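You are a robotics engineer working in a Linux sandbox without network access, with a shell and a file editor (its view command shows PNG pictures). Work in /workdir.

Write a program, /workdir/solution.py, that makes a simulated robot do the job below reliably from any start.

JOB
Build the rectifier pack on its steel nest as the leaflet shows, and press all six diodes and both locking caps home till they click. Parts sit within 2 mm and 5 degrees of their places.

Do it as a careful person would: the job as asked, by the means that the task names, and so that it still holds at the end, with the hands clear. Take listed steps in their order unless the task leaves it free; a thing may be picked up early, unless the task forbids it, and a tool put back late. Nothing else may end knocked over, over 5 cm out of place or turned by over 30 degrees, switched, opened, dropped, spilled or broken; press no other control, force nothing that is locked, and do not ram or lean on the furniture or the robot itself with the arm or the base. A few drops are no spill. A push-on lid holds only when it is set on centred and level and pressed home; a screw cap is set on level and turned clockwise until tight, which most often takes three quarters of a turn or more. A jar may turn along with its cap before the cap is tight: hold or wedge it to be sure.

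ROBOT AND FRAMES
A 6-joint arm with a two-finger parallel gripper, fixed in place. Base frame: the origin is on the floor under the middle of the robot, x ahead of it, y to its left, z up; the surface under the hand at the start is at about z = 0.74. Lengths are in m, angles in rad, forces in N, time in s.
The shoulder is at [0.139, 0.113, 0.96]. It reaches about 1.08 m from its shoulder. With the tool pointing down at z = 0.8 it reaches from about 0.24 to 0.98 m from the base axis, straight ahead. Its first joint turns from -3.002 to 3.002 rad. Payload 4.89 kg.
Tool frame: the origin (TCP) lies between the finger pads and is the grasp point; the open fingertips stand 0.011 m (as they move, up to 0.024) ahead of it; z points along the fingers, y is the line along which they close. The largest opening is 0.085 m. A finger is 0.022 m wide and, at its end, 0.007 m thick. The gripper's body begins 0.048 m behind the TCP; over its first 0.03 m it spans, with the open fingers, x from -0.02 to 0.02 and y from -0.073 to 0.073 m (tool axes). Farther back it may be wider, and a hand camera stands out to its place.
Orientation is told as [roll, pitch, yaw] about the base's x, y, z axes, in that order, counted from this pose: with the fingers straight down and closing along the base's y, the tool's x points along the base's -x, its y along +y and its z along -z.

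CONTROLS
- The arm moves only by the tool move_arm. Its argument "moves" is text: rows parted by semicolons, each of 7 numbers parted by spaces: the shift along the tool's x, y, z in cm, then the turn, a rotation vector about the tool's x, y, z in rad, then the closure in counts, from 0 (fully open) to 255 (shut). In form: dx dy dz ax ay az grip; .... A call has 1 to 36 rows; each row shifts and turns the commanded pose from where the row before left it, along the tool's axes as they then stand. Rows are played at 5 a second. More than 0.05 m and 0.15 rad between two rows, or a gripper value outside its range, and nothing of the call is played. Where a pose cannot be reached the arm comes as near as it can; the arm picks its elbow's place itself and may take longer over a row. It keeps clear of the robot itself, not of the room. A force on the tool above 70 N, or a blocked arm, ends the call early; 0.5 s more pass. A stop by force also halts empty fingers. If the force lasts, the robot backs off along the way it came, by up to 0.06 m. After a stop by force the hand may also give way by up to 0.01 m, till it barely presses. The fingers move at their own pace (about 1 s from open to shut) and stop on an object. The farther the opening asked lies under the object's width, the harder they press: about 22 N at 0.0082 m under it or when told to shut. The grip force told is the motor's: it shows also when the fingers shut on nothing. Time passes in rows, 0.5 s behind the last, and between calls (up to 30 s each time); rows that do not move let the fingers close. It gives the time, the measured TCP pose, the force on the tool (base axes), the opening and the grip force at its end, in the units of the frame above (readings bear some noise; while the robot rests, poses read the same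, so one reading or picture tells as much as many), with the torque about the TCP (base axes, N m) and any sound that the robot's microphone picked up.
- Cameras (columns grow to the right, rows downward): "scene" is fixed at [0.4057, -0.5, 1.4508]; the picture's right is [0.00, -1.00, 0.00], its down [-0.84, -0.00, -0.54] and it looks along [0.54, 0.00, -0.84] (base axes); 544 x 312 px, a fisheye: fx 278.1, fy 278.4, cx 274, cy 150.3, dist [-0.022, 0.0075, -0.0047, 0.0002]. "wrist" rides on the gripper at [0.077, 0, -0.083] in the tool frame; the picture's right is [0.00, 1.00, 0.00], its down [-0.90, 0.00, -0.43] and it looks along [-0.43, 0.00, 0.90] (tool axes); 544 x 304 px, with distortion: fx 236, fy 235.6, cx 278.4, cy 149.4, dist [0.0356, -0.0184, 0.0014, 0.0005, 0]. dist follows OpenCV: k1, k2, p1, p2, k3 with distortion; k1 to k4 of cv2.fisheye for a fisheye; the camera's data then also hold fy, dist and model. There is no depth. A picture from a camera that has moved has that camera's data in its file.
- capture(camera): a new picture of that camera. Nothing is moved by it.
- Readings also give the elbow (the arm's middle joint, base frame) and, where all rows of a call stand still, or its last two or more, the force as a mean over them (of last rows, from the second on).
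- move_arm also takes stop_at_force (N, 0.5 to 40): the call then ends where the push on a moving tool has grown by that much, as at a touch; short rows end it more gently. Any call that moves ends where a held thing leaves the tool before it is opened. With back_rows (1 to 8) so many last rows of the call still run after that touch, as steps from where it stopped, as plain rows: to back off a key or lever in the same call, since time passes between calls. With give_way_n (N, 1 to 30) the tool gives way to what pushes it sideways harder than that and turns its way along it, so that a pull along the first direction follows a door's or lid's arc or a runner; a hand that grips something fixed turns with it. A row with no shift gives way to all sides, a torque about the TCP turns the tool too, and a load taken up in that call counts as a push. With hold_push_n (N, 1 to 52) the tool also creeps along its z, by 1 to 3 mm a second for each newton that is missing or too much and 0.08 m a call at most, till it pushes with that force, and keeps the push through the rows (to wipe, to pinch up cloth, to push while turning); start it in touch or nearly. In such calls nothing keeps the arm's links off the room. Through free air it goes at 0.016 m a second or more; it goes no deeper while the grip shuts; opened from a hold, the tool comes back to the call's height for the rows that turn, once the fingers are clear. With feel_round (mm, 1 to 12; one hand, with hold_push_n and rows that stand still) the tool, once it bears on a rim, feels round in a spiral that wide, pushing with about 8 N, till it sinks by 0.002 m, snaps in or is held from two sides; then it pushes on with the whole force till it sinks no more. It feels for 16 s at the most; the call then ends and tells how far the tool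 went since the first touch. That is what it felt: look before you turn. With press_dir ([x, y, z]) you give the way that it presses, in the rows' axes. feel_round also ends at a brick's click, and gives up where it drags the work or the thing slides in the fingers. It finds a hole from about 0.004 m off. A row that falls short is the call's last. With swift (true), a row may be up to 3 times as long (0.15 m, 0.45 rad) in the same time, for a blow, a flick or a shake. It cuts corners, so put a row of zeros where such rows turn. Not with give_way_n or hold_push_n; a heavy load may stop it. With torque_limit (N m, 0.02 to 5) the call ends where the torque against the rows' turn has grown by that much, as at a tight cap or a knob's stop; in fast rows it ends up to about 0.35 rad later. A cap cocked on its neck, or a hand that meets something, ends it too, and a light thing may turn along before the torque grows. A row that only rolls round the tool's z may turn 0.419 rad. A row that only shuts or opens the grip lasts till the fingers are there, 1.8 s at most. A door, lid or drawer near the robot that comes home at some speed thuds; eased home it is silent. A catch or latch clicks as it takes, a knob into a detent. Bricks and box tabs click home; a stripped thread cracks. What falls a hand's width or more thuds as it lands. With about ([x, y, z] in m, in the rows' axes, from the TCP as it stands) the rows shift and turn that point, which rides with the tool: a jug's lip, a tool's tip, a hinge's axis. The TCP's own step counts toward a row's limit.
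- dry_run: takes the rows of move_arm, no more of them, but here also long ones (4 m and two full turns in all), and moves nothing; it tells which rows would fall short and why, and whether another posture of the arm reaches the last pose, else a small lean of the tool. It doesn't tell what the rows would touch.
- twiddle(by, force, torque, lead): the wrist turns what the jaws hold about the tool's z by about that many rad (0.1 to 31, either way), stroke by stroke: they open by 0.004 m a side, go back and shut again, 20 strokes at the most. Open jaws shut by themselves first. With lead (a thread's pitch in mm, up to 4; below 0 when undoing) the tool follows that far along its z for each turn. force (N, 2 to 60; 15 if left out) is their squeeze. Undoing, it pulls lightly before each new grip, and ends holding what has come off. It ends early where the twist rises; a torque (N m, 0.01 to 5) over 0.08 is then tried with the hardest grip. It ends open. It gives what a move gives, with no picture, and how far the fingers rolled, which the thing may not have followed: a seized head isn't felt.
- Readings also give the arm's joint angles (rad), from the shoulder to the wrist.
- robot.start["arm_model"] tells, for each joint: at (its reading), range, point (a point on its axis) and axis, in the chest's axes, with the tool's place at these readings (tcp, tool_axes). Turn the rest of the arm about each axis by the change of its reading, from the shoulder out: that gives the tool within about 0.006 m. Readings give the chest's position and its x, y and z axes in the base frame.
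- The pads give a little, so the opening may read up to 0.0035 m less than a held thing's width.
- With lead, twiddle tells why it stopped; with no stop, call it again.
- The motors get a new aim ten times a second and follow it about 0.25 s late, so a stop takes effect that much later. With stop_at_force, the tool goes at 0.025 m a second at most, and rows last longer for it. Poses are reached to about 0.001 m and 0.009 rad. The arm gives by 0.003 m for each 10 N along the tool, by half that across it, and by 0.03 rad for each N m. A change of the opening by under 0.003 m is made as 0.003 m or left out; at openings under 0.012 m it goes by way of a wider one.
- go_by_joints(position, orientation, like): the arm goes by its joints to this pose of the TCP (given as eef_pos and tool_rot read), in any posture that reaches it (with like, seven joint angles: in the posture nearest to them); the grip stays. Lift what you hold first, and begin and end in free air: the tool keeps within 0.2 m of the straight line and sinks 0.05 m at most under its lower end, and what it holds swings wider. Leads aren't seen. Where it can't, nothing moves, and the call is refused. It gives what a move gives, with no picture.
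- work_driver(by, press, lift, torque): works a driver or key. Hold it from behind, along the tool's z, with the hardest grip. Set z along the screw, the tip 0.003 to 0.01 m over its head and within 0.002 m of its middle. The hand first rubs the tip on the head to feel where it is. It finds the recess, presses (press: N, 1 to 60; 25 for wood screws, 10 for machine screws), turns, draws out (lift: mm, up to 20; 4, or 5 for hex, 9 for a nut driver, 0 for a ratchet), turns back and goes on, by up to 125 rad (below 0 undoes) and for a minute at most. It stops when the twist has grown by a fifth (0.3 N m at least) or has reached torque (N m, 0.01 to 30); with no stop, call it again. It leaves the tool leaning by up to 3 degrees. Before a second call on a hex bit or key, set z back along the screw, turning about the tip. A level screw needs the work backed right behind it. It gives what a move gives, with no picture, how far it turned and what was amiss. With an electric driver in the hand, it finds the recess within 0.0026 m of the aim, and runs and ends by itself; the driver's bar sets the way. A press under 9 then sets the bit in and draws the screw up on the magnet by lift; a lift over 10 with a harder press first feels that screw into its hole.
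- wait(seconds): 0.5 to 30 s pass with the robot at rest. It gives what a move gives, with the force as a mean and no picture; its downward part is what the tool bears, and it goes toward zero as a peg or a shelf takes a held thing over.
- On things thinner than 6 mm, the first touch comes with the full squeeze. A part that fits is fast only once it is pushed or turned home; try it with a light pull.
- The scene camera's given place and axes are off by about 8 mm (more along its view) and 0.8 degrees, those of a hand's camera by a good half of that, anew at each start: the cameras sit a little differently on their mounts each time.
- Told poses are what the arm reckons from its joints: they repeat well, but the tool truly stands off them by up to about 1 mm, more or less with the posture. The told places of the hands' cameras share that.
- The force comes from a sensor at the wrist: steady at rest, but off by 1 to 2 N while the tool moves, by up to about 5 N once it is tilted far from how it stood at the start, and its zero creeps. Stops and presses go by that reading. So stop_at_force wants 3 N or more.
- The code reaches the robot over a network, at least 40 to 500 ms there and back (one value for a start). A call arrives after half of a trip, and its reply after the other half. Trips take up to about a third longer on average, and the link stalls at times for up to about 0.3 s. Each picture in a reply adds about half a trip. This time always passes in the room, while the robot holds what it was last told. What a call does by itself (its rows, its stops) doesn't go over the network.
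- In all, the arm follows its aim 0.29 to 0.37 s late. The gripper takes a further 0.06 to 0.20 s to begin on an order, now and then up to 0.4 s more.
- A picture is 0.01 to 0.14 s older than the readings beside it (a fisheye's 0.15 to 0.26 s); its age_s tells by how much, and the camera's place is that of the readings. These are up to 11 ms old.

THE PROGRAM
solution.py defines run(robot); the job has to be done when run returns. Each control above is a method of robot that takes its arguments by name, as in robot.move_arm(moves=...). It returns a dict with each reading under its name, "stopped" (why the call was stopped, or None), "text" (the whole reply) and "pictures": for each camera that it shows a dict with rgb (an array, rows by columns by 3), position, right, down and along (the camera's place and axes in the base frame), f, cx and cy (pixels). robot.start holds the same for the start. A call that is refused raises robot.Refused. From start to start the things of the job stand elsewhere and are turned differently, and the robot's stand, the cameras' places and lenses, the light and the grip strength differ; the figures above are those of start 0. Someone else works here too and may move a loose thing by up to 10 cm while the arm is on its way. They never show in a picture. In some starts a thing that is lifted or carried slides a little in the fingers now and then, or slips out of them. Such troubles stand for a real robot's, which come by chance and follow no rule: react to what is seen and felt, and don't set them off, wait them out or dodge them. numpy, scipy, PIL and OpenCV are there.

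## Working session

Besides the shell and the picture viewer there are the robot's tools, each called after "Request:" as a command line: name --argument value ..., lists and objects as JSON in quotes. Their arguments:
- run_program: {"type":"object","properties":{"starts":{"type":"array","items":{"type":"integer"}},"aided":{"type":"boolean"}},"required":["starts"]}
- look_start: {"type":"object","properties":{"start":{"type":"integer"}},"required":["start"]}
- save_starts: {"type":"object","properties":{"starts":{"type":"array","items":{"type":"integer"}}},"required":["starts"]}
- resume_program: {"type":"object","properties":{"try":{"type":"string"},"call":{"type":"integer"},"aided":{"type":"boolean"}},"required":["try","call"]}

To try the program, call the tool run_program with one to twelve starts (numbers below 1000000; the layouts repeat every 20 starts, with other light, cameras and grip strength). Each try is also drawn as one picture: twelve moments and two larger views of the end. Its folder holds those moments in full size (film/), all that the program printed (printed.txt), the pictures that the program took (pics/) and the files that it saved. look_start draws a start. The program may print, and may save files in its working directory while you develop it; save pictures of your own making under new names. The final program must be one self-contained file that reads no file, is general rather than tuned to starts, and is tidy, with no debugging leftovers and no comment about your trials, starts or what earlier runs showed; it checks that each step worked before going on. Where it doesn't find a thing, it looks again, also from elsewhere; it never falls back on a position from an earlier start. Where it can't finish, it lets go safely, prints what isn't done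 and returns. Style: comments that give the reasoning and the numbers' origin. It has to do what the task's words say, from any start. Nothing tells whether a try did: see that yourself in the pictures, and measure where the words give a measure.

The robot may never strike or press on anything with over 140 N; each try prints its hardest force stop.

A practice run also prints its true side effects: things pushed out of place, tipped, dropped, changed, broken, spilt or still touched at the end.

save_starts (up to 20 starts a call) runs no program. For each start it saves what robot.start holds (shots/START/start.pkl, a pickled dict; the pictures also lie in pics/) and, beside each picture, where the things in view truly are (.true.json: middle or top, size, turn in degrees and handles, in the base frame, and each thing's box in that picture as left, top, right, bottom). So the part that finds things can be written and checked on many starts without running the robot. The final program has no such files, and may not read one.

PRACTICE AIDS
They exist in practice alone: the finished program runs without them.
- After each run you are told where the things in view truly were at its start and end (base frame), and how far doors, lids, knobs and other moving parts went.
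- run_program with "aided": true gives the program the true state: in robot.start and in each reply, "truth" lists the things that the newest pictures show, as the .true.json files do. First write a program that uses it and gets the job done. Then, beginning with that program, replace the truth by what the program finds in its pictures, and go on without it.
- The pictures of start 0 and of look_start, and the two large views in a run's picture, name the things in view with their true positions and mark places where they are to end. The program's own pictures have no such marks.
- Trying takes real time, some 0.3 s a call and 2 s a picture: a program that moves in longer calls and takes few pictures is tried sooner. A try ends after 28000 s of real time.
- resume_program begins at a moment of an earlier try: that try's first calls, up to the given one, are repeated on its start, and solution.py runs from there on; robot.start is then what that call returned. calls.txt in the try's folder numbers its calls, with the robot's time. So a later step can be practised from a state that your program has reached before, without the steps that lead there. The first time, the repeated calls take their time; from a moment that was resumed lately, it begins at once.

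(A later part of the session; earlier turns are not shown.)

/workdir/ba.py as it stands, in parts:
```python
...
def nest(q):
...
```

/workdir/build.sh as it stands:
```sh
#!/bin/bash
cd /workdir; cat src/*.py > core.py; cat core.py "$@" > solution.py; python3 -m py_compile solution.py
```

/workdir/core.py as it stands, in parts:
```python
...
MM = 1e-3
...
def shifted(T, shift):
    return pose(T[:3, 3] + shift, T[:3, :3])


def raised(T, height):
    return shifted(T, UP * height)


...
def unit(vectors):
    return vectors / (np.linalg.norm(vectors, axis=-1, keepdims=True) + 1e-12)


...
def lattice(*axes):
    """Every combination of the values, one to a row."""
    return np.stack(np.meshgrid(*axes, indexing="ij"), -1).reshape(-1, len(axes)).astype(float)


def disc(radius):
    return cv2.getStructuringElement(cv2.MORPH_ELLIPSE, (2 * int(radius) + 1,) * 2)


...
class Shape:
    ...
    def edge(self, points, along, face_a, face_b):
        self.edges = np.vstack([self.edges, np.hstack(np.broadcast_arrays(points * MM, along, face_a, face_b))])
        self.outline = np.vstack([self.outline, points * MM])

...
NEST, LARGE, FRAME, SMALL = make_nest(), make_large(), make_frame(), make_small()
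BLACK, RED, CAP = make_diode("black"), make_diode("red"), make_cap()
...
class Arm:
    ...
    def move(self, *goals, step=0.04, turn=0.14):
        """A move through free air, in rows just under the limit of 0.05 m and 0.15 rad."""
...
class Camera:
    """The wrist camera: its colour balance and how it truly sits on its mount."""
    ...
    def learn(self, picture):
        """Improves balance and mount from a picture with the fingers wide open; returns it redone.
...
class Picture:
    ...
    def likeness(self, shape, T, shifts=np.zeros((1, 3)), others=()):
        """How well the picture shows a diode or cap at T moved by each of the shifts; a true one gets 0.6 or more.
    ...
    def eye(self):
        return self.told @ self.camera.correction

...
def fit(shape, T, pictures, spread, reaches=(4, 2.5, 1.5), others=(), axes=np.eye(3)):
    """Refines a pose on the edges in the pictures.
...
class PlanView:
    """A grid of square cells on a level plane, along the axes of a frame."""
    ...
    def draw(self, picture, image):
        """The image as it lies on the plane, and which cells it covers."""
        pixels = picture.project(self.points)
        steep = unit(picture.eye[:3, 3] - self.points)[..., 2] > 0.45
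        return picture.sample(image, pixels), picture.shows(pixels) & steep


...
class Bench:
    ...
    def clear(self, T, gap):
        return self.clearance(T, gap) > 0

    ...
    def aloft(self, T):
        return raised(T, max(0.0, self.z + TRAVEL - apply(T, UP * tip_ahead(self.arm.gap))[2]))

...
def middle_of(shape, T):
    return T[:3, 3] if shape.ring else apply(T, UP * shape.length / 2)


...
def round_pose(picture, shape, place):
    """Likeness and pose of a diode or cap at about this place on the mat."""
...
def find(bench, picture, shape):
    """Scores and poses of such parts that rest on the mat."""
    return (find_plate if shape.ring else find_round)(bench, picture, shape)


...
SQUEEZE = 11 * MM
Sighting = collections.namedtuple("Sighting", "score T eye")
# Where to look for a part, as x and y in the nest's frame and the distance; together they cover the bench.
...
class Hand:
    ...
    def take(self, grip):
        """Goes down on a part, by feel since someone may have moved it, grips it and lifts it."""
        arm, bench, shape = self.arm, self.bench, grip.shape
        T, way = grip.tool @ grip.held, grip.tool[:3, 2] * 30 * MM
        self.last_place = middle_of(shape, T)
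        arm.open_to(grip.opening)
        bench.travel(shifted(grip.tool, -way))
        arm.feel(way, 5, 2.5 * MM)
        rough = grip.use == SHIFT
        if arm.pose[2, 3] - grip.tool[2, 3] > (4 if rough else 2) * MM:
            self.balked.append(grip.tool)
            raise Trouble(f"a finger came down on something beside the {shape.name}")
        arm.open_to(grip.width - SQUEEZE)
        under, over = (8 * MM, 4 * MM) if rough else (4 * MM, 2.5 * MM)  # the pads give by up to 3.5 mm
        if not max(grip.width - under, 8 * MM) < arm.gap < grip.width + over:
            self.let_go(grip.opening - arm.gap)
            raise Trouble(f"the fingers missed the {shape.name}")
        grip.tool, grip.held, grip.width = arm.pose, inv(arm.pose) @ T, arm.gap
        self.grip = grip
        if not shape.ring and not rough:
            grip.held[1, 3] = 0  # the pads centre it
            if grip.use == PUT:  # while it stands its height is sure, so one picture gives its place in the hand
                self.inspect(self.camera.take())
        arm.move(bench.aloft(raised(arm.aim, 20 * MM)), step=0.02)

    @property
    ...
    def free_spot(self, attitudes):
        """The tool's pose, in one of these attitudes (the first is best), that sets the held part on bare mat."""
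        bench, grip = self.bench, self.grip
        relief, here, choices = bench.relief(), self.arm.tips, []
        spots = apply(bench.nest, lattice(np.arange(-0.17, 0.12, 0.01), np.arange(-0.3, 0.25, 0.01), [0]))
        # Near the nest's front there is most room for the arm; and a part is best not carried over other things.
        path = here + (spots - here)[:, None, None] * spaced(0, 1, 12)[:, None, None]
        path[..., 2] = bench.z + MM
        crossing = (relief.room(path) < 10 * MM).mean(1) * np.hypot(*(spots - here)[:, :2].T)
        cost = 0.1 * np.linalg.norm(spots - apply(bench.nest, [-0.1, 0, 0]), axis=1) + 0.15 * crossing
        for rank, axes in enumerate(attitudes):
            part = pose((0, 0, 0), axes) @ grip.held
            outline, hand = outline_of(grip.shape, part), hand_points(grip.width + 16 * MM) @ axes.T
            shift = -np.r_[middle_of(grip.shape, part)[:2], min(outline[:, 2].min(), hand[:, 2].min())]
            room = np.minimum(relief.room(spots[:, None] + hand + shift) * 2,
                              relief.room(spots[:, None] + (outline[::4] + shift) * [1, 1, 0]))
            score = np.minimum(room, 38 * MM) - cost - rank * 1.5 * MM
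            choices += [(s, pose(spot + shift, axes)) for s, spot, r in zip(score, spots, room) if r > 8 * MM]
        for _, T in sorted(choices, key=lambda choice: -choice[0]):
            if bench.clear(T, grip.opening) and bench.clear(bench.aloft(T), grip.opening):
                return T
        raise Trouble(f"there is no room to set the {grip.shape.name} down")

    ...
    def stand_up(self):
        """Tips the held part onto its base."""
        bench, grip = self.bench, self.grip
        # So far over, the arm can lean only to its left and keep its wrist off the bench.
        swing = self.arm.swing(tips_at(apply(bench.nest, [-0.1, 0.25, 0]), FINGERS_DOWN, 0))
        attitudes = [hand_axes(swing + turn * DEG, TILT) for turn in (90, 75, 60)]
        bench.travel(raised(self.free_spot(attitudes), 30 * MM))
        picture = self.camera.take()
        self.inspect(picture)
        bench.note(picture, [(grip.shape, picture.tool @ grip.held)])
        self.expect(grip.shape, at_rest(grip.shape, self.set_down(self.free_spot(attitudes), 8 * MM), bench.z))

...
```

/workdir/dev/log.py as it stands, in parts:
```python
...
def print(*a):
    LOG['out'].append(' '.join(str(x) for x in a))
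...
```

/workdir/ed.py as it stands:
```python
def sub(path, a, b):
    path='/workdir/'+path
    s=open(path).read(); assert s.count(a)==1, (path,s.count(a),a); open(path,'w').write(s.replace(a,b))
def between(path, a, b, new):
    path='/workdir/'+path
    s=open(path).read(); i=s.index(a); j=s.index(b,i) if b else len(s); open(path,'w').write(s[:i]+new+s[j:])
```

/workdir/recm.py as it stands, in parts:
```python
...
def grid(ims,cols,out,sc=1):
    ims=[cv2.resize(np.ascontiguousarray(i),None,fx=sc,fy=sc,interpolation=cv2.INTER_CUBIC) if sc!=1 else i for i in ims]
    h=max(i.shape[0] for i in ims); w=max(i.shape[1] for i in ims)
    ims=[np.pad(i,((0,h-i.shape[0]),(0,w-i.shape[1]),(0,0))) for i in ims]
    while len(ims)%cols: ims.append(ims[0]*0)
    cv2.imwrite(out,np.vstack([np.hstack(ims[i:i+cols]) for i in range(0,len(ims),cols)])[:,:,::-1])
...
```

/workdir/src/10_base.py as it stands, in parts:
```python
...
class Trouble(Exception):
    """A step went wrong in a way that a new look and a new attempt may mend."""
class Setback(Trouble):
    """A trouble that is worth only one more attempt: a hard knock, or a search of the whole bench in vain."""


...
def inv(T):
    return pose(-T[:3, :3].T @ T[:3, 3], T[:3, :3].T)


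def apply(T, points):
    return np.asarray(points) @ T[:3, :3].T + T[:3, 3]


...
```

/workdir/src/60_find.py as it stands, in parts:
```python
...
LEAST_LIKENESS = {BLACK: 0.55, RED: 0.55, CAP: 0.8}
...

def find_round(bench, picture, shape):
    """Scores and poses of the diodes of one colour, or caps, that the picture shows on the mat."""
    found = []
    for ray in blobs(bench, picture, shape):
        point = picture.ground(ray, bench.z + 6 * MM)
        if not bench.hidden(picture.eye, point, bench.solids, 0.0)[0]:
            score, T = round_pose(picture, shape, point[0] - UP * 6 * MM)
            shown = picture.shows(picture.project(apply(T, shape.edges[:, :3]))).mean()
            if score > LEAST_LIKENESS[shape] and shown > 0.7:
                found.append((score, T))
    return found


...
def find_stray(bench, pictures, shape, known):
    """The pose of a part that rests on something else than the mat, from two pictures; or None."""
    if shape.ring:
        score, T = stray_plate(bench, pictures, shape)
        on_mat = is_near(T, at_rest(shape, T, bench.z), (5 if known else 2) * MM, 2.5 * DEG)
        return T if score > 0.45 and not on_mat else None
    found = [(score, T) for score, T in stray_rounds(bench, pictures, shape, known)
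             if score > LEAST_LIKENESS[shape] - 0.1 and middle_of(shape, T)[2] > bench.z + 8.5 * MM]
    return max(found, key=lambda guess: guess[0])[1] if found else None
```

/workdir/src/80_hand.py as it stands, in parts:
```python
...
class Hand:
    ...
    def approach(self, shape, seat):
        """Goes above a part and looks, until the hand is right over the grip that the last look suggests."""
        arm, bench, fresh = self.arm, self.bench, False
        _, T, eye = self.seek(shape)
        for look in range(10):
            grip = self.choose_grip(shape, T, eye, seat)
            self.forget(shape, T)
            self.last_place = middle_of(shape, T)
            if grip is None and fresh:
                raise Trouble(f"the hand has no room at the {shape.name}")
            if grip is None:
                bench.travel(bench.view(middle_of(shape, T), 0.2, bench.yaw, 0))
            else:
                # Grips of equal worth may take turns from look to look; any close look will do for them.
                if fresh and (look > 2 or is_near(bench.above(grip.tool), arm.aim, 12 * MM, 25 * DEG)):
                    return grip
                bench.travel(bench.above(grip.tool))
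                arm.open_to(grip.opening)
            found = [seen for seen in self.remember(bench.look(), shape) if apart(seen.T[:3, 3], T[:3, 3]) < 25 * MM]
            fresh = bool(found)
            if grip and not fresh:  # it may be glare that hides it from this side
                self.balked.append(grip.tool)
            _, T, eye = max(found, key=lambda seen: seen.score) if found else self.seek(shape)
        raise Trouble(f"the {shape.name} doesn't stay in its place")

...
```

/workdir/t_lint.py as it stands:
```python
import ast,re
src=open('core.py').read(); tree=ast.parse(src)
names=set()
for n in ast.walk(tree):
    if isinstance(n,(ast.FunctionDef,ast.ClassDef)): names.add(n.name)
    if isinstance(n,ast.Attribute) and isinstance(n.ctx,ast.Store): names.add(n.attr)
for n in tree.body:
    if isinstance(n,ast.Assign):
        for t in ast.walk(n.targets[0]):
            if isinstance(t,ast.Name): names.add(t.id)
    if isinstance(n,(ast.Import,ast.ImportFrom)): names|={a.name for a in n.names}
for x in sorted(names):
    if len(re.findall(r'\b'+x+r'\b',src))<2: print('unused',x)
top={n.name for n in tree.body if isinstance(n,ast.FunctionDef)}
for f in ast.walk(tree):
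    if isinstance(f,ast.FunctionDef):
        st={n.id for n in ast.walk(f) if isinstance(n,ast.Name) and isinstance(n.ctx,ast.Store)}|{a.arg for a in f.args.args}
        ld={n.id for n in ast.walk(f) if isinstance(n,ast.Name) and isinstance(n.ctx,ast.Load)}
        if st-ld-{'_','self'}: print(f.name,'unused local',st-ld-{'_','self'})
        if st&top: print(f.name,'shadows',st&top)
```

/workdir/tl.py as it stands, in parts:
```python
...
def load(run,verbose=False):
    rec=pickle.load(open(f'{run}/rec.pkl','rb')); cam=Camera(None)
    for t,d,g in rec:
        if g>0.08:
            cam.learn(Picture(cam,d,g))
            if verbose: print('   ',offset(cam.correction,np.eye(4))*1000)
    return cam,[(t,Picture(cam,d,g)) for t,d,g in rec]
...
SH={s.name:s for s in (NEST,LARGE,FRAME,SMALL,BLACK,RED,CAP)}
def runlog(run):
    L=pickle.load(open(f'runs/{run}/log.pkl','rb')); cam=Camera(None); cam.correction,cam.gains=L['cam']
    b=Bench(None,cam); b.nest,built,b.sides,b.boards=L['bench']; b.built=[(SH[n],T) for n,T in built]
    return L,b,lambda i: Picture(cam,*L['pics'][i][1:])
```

View /workdir/v/a.png

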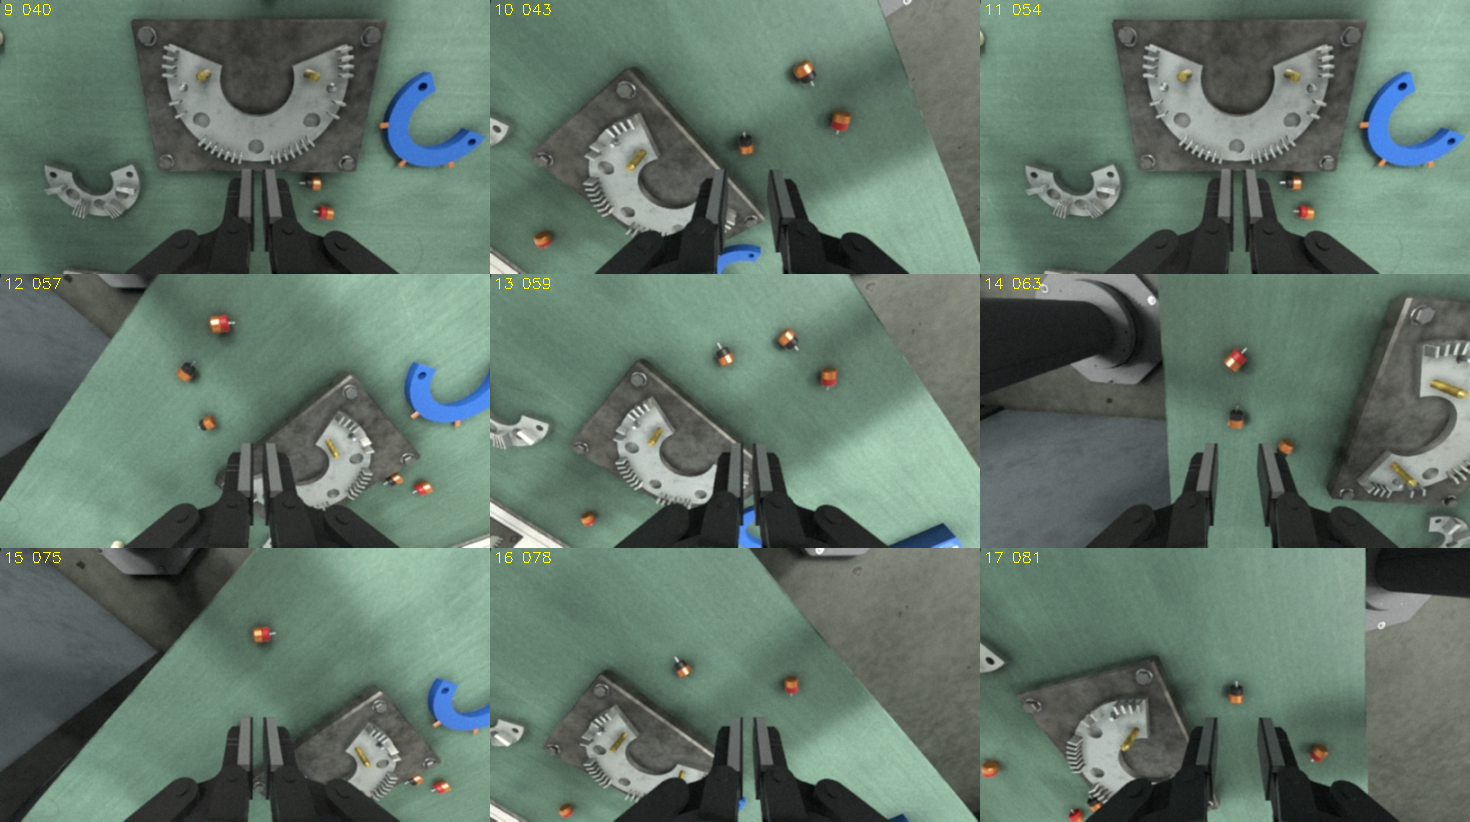

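```bash
cd /workdir; cat runs/025_start64/pics/002_wrist.json | head -c 700; echo; sed -n 40,80p tl.py; cat > t_64.py <<'E'
from core import *
import json,glob,os,sys,pickle
np.set_printoptions(suppress=True,precision=2,linewidth=200)
def pics(run):
    fs=sorted(glob.glob(f'runs/{run}/pics/*_wrist.json'),key=lambda f:int(os.path.basename(f).split('_')[0]))
    def get(i):
        d=json.load(open(fs[i])); d['rgb']=cv2.imread(fs[i][:-5]+'.png')[:,:,::-1].copy()
        for k in('position','right','down','along'): d[k]=np.array(d[k])
        return d
    return len(fs),get
E
```

```text
{"position": [0.3399, -0.2548, 1.2027], "right": [0.002, 1.0, -0.0003], "down": [0.9029, -0.0016, 0.4297], "along": [0.4297, -0.0011, -0.9029], "f": 236.0, "cx": 278.4, "cy": 149.4, "fy": 235.6, "dist": [0.0356, -0.0184, 0.0014, 0.0005, 0], "model": "radial", "age_s": 0.037}
    return b
SH={s.name:s for s in (NEST,LARGE,FRAME,SMALL,BLACK,RED,CAP)}
def runlog(run):
    L=pickle.load(open(f'runs/{run}/log.pkl','rb')); cam=Camera(None); cam.correction,cam.gains=L['cam']
    b=Bench(None,cam); b.nest,built,b.sides,b.boards=L['bench']; b.built=[(SH[n],T) for n,T in built]
    return L,b,lambda i: Picture(cam,*L['pics'][i][1:])
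```

```bash
cd /workdir; cat >> t_64.py <<'E'
def setup(run,ref):
    n,get=pics(run); cam=Camera(None)
    for i in range(1,7): cam.learn(Picture(cam,get(i),0.0851))
    L,b,_=__import__('tl').runlog(ref); b.camera=cam
    P=lambda i,g=0.0056: Picture(cam,get(i),g)
    b.nest=fit(NEST,b.nest,[P(5,.085),P(6,.085)],[0.01,0.01,0,0,0,0.05],(12,6,3,2))
    return n,P,b
if __name__=='__main__':
    n,P,b=setup('025_start64','024_start44'); b.built=b.built[:4]
    print([(s.name,np.round(T[:3,3]/MM)) for s,T in b.built])
    for i in range(31,62):
        p=P(i)
        for s,T in find(b,p,BLACK):
            r=round_pose(p,RED,np.r_[middle_of(BLACK,T)[:2],b.z])[0]
            print(i,f'black {s:.2f} red same {p.likeness(RED,T)[0]:.2f} red best {r:.2f}',middle_of(BLACK,T),T[:3,2], 'sight',unit(p.eye[:3,3]-T[:3,3])@T[:3,2])
E
python3 t_64.py
```

```text
[('steel nest', array([0., 0., 0.])), ('large heat sink', array([-0.,  0., 16.])), ('black diode', array([52.,  1., 18.])), ('black diode', array([ 30., -42.,  18.]))]
39 black 0.62 red same 0.83 red best 0.84 [0.48 0.08 0.75] [0.61 0.79 0.  ] sight 0.7005604398357719
44 black 0.57 red same 0.81 red best 0.82 [0.76 0.1  0.75] [-0.09 -1.    0.  ] sight 0.7254155428999735
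49 black 0.57 red same 0.85 red best 0.86 [0.76 0.1  0.75] [-0.08 -1.    0.  ] sight 0.7254139844136872
54 black 0.56 red same 0.82 red best 0.84 [0.76 0.1  0.75] [-0.07 -1.    0.  ] sight 0.7252110149199611
```

```bash
cd /workdir; python3 - <<'E'
from ed import sub
sub('src/60_find.py', '''def find_round(bench, picture, shape):''', '''def wrong_colour(shape, T, pictures):
    """Whether a diode at T is rather of the other kind: outline and copper base alone come near the limit."""
    other = {BLACK: RED, RED: BLACK}.get(shape, shape)
    return np.mean([picture.likeness(other, T) - picture.likeness(shape, T) for picture in pictures]) > 0.05


def find_round(bench, picture, shape):''')
sub('src/60_find.py', '''and shown > 0.7:''', '''and shown > 0.7 and not wrong_colour(shape, T, [picture]):''')
sub('src/60_find.py', '''             if score > LEAST_LIKENESS[shape] - 0.1 and middle_of(shape, T)[2] > bench.z + 8.5 * MM]''', '''             if score > LEAST_LIKENESS[shape] - 0.1 and middle_of(shape, T)[2] > bench.z + 8.5 * MM
             and not wrong_colour(shape, T, pictures)]''')
sub('src/80_hand.py', '''raise Trouble(f"the {shape.name} doesn't stay in its place")''', '''raise Setback(f"the {shape.name} doesn't stay in its place")''')
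sub('src/10_base.py', '''a hard knock, or a search of the whole bench in vain.''', '''a hard knock, or a long search in vain.''')
E
./build.sh
cat > t_rv.py <<'E'
from tl import *
import glob
D=[]
for f in sorted(glob.glob('runs/02[24]_*/log.pkl')):
    run=f.split('/')[1]; L,b,P=runlog(run); last=None
    for i,name,T in L['marks']:
        if 'diode' not in name: continue
        if last is None or last[0]!=i: last=(i,P(i))
        p=last[1]; sh=SH[name]; o=RED if sh is BLACK else BLACK
        a,c=p.likeness(sh,T)[0],p.likeness(o,T)[0]; D.append(c-a)
        if c-a>-0.03: print(run,i,L['pics'][i][0][-18:],name,f'{a:.2f} {c:.2f}',np.round(apply(inv(b.nest),T[:3,3])/MM), f'{unit(p.eye[:3,3]-T[:3,3])@T[:3,2]:.2f}')
print(len(D),np.percentile(D,[1,10,50,90,99]))
E
python3 t_rv.py | tail -50
cat > t_dr.py <<'E'
import glob,re,numpy as np
num=lambda s:np.array([float(x) for x in re.findall(r'-?\d+\.?\d*',s)])
for f in sorted(glob.glob('runs/0[12]*/log.txt')):
    ls=open(f).read().split('\n')
    for k,l in enumerate(ls):
        if 'held thing left' in l and ' tips ' in l:
            tips=num(l.split(' tips ')[1].split(']')[0])
            tk=[x for x in ls[:k] if x.startswith('   take ')][-1]; name=' '.join(tk.split()[1:3])
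            if 'diode' not in name and 'cap' not in name: continue
            seen=[num(x.split('[')[1].split(']')[0]) for x in ls[:k] if x.startswith('   found '+name)]
            nxt=[num(x.split('[')[1].split(']')[0]) for x in ls[k:k+22] if x.startswith(('   found '+name,'   free '+name))]
            new=[p for p in nxt if all(np.hypot(*(p-q)[:2])>6 for q in seen)]
            print(f[5:16],name[:3],tips.round(),(round(min(np.hypot(*(p-tips)[:2]) for p in new)) if new else None),end=' | ')
E
python3 t_dr.py
```

```text
022_start33 50 recover/look_round red diode 0.53 0.53 [-120.   -8.    9.] -0.67
022_start38 17 approach black diode 0.58 0.88 [-113.    4.    6.] 0.75
022_start40 16 recover/look_round black diode 0.38 0.50 [165.  11.  12.] -0.86
022_start40 17 recover/look_round black diode 0.52 0.52 [165.  11.  12.] -1.00
024_start45 11 recover/look_round black diode 0.41 0.60 [-124. -209.    6.] 0.02
024_start45 12 recover/look_round black diode 0.41 0.77 [-124. -209.    6.] 0.51
024_start48 15 recover/look_round black diode 0.48 0.60 [126. -46.  10.] -0.74
024_start48 16 recover/look_round black diode 0.43 0.53 [126. -46.  10.] -0.49
024_start48 27 recover/look_round black diode 0.71 0.71 [-139.   27.   11.] -1.00
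024_start48 26 recover/look_round black diode 0.46 0.74 [  81. -107.    7.] 0.65
024_start48 27 recover/look_round black diode 0.00 0.00 [  81. -107.    7.] 0.78
024_start48 30 recover/look_round black diode 0.42 0.42 [  -1. -255.    7.] -0.75
024_start48 31 recover/look_round black diode 0.41 0.41 [  -1. -255.    7.] -0.78
024_start49 14 recover/look_round black diode 0.42 0.40 [-96. -81.   9.] -0.61
024_start49 27 recover/look_round black diode 0.48 0.60 [129. -66.  12.] -0.71
024_start49 28 recover/look_round black diode 0.46 0.57 [129. -66.  12.] -0.65
1081 [-0.5  -0.47 -0.37 -0.3   0.  ]Traceback (most recent call last):
  File "/workdir/t_dr.py", line 8, in <module>
    tk=[x for x in ls[:k] if x.startswith('   take ')][-1]; name=' '.join(tk.split()[1:3])
       ~~~~~~~~~~~~~~~~~~~~~~~~~~~~~~~~~~~~~~~~~~~~~~~^^^^
IndexError: list index out of range
```

```bash
cd /workdir; sed -i "s#runs/0\[12\]\*/log.txt#runs/02[0-4]*/log.txt#; s/tk=\[x for x in ls\[:k\] if x.startswith('   take ')\]\[-1\]/tk=(['a b c']+[x for x in ls[:k] if x.startswith('   take ')])[-1]/" t_dr.py; python3 t_dr.py; echo; python3 - <<'E'
from tl import *
import glob
# front edge of the mat in the nest frame, from the first wide pictures
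for f in sorted(glob.glob('runs/024*/log.pkl')):
    L,b,P=runlog(f.split('/')[1]); plan=PlanView(b.nest,(-0.4,0.45),(-0.8,0.9),3*MM); mat=np.zeros(plan.shape,np.uint8)
    for i in range(1,5):
        p=P(i); g,s=plan.draw(p,p.mat); mat|=cv2.morphologyEx((s&(g>0.5)).astype(np.uint8),cv2.MORPH_OPEN,disc(2))
    print(f[9:16],round(plan.x[mat.sum(1)>10].min()/MM),np.round(np.array(b.sides)/MM),end=' | ')
E
```

```text
020_start1/ red [-98. -26.  41.] None | 020_start25 red [-149.   93.   62.] None | 020_start26 red [  24. -172.   60.] 47 | 020_start27 bla [ -40. -227.   40.] 27 | 020_start28 loc [-4. 36. 62.] None | 021_start11 red [126.  67.  59.] 56 | 021_start9/ loc [ 12. -60.  62.] 5 | 021_start9/ loc [ 13. -57.  38.] 6 | 022_start33 red [-149.    0.   39.] 30 | 022_start43 loc [-129.   49.   62.] 124 | 023_start28 red [ -70. -207.   40.] 22 | 023_start28 loc [-48. -24.  69.] None | 023_start41 bla [-55.  17.  62.] 66 | 024_start46 bla [-133.   -1.   59.] 29 | 024_start48 bla [-142. -117.   62.] 55 | 024_start48 bla [-110. -216.   19.] 24 | 024_start49 bla [-99.  -6.  21.] 19 | 024_start49 bla [183. -27.  62.] 4 | 
start44 -202 [-470.  616.] | start45 -202 [-470.  646.] | start46 -202 [-473.  556.] | start47 -208 [-473.  658.] | start48 -208 [-473.  637.] | start49 -202 [-470.  643.] | start50 -202 [-470.  565.] | start51 -205 [-470.  559.] | start52 -205 [-470.  559.] | start53 -202 [-470.  556.] | start54 -202 [-470.  565.] | start55 -217 [-470.  559.] | 
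```

```bash
cd /workdir; python3 - <<'E'
from ed import sub
sub('src/80_hand.py', '''Sighting = collections''', '''# Along the nest's x: where the arm has most room to set a part down. Farther out the bench's
# edge is near, and a round part that is dropped may roll some 0.06 m.
WORK_X = -0.1
Sighting = collections''')
sub('src/80_hand.py', '''        arm.move(bench.aloft(raised(arm.aim, 20 * MM)), step=0.02)
''', '''        lifted = bench.aloft(raised(arm.aim, 20 * MM))
        inward = shifted(lifted, bench.nest[:3, 0] * max(0.0, WORK_X - apply(inv(bench.nest), arm.tips)[0]))
        arm.move(lifted, inward if bench.clear(inward, arm.gap) else lifted, step=0.02)
''')
sub('src/80_hand.py', '''grips it and lifts it."""''', '''grips it and lifts it clear of the edge."""''')
sub('src/80_hand.py', '''        spots = apply(bench.nest, lattice(np.arange(-0.17, 0.12, 0.01), np.arange(-0.3, 0.25, 0.01), [0]))
        # Near the nest's front there is most room for the arm; and a part is best not carried over other things.
''', '''        grid = lattice(np.arange(-0.07, 0.22, 0.01), np.arange(-0.3, 0.25, 0.01), [0])
        spots = apply(bench.nest, grid + [WORK_X, 0, 0])
        # Best is a spot before the nest, not toward the edge, to which the part isn't carried over other things.
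''')
sub('src/80_hand.py', '''        cost = 0.1 * np.linalg.norm(spots - apply(bench.nest, [-0.1, 0, 0]), axis=1) + 0.15 * crossing
''', '''        cost = 0.1 * np.linalg.norm(grid, axis=1) + 0.3 * np.maximum(-grid[:, 0], 0) + 0.15 * crossing
''')
sub('src/80_hand.py', '''[-0.1, 0.25, 0]''', '''[WORK_X, 0.25, 0]''')
E
./build.sh dev/log.py; awk 'length>120' core.py; python3 t_lint.py; cp -r src old/src_026
```

```text
unused numpy
unused run
```

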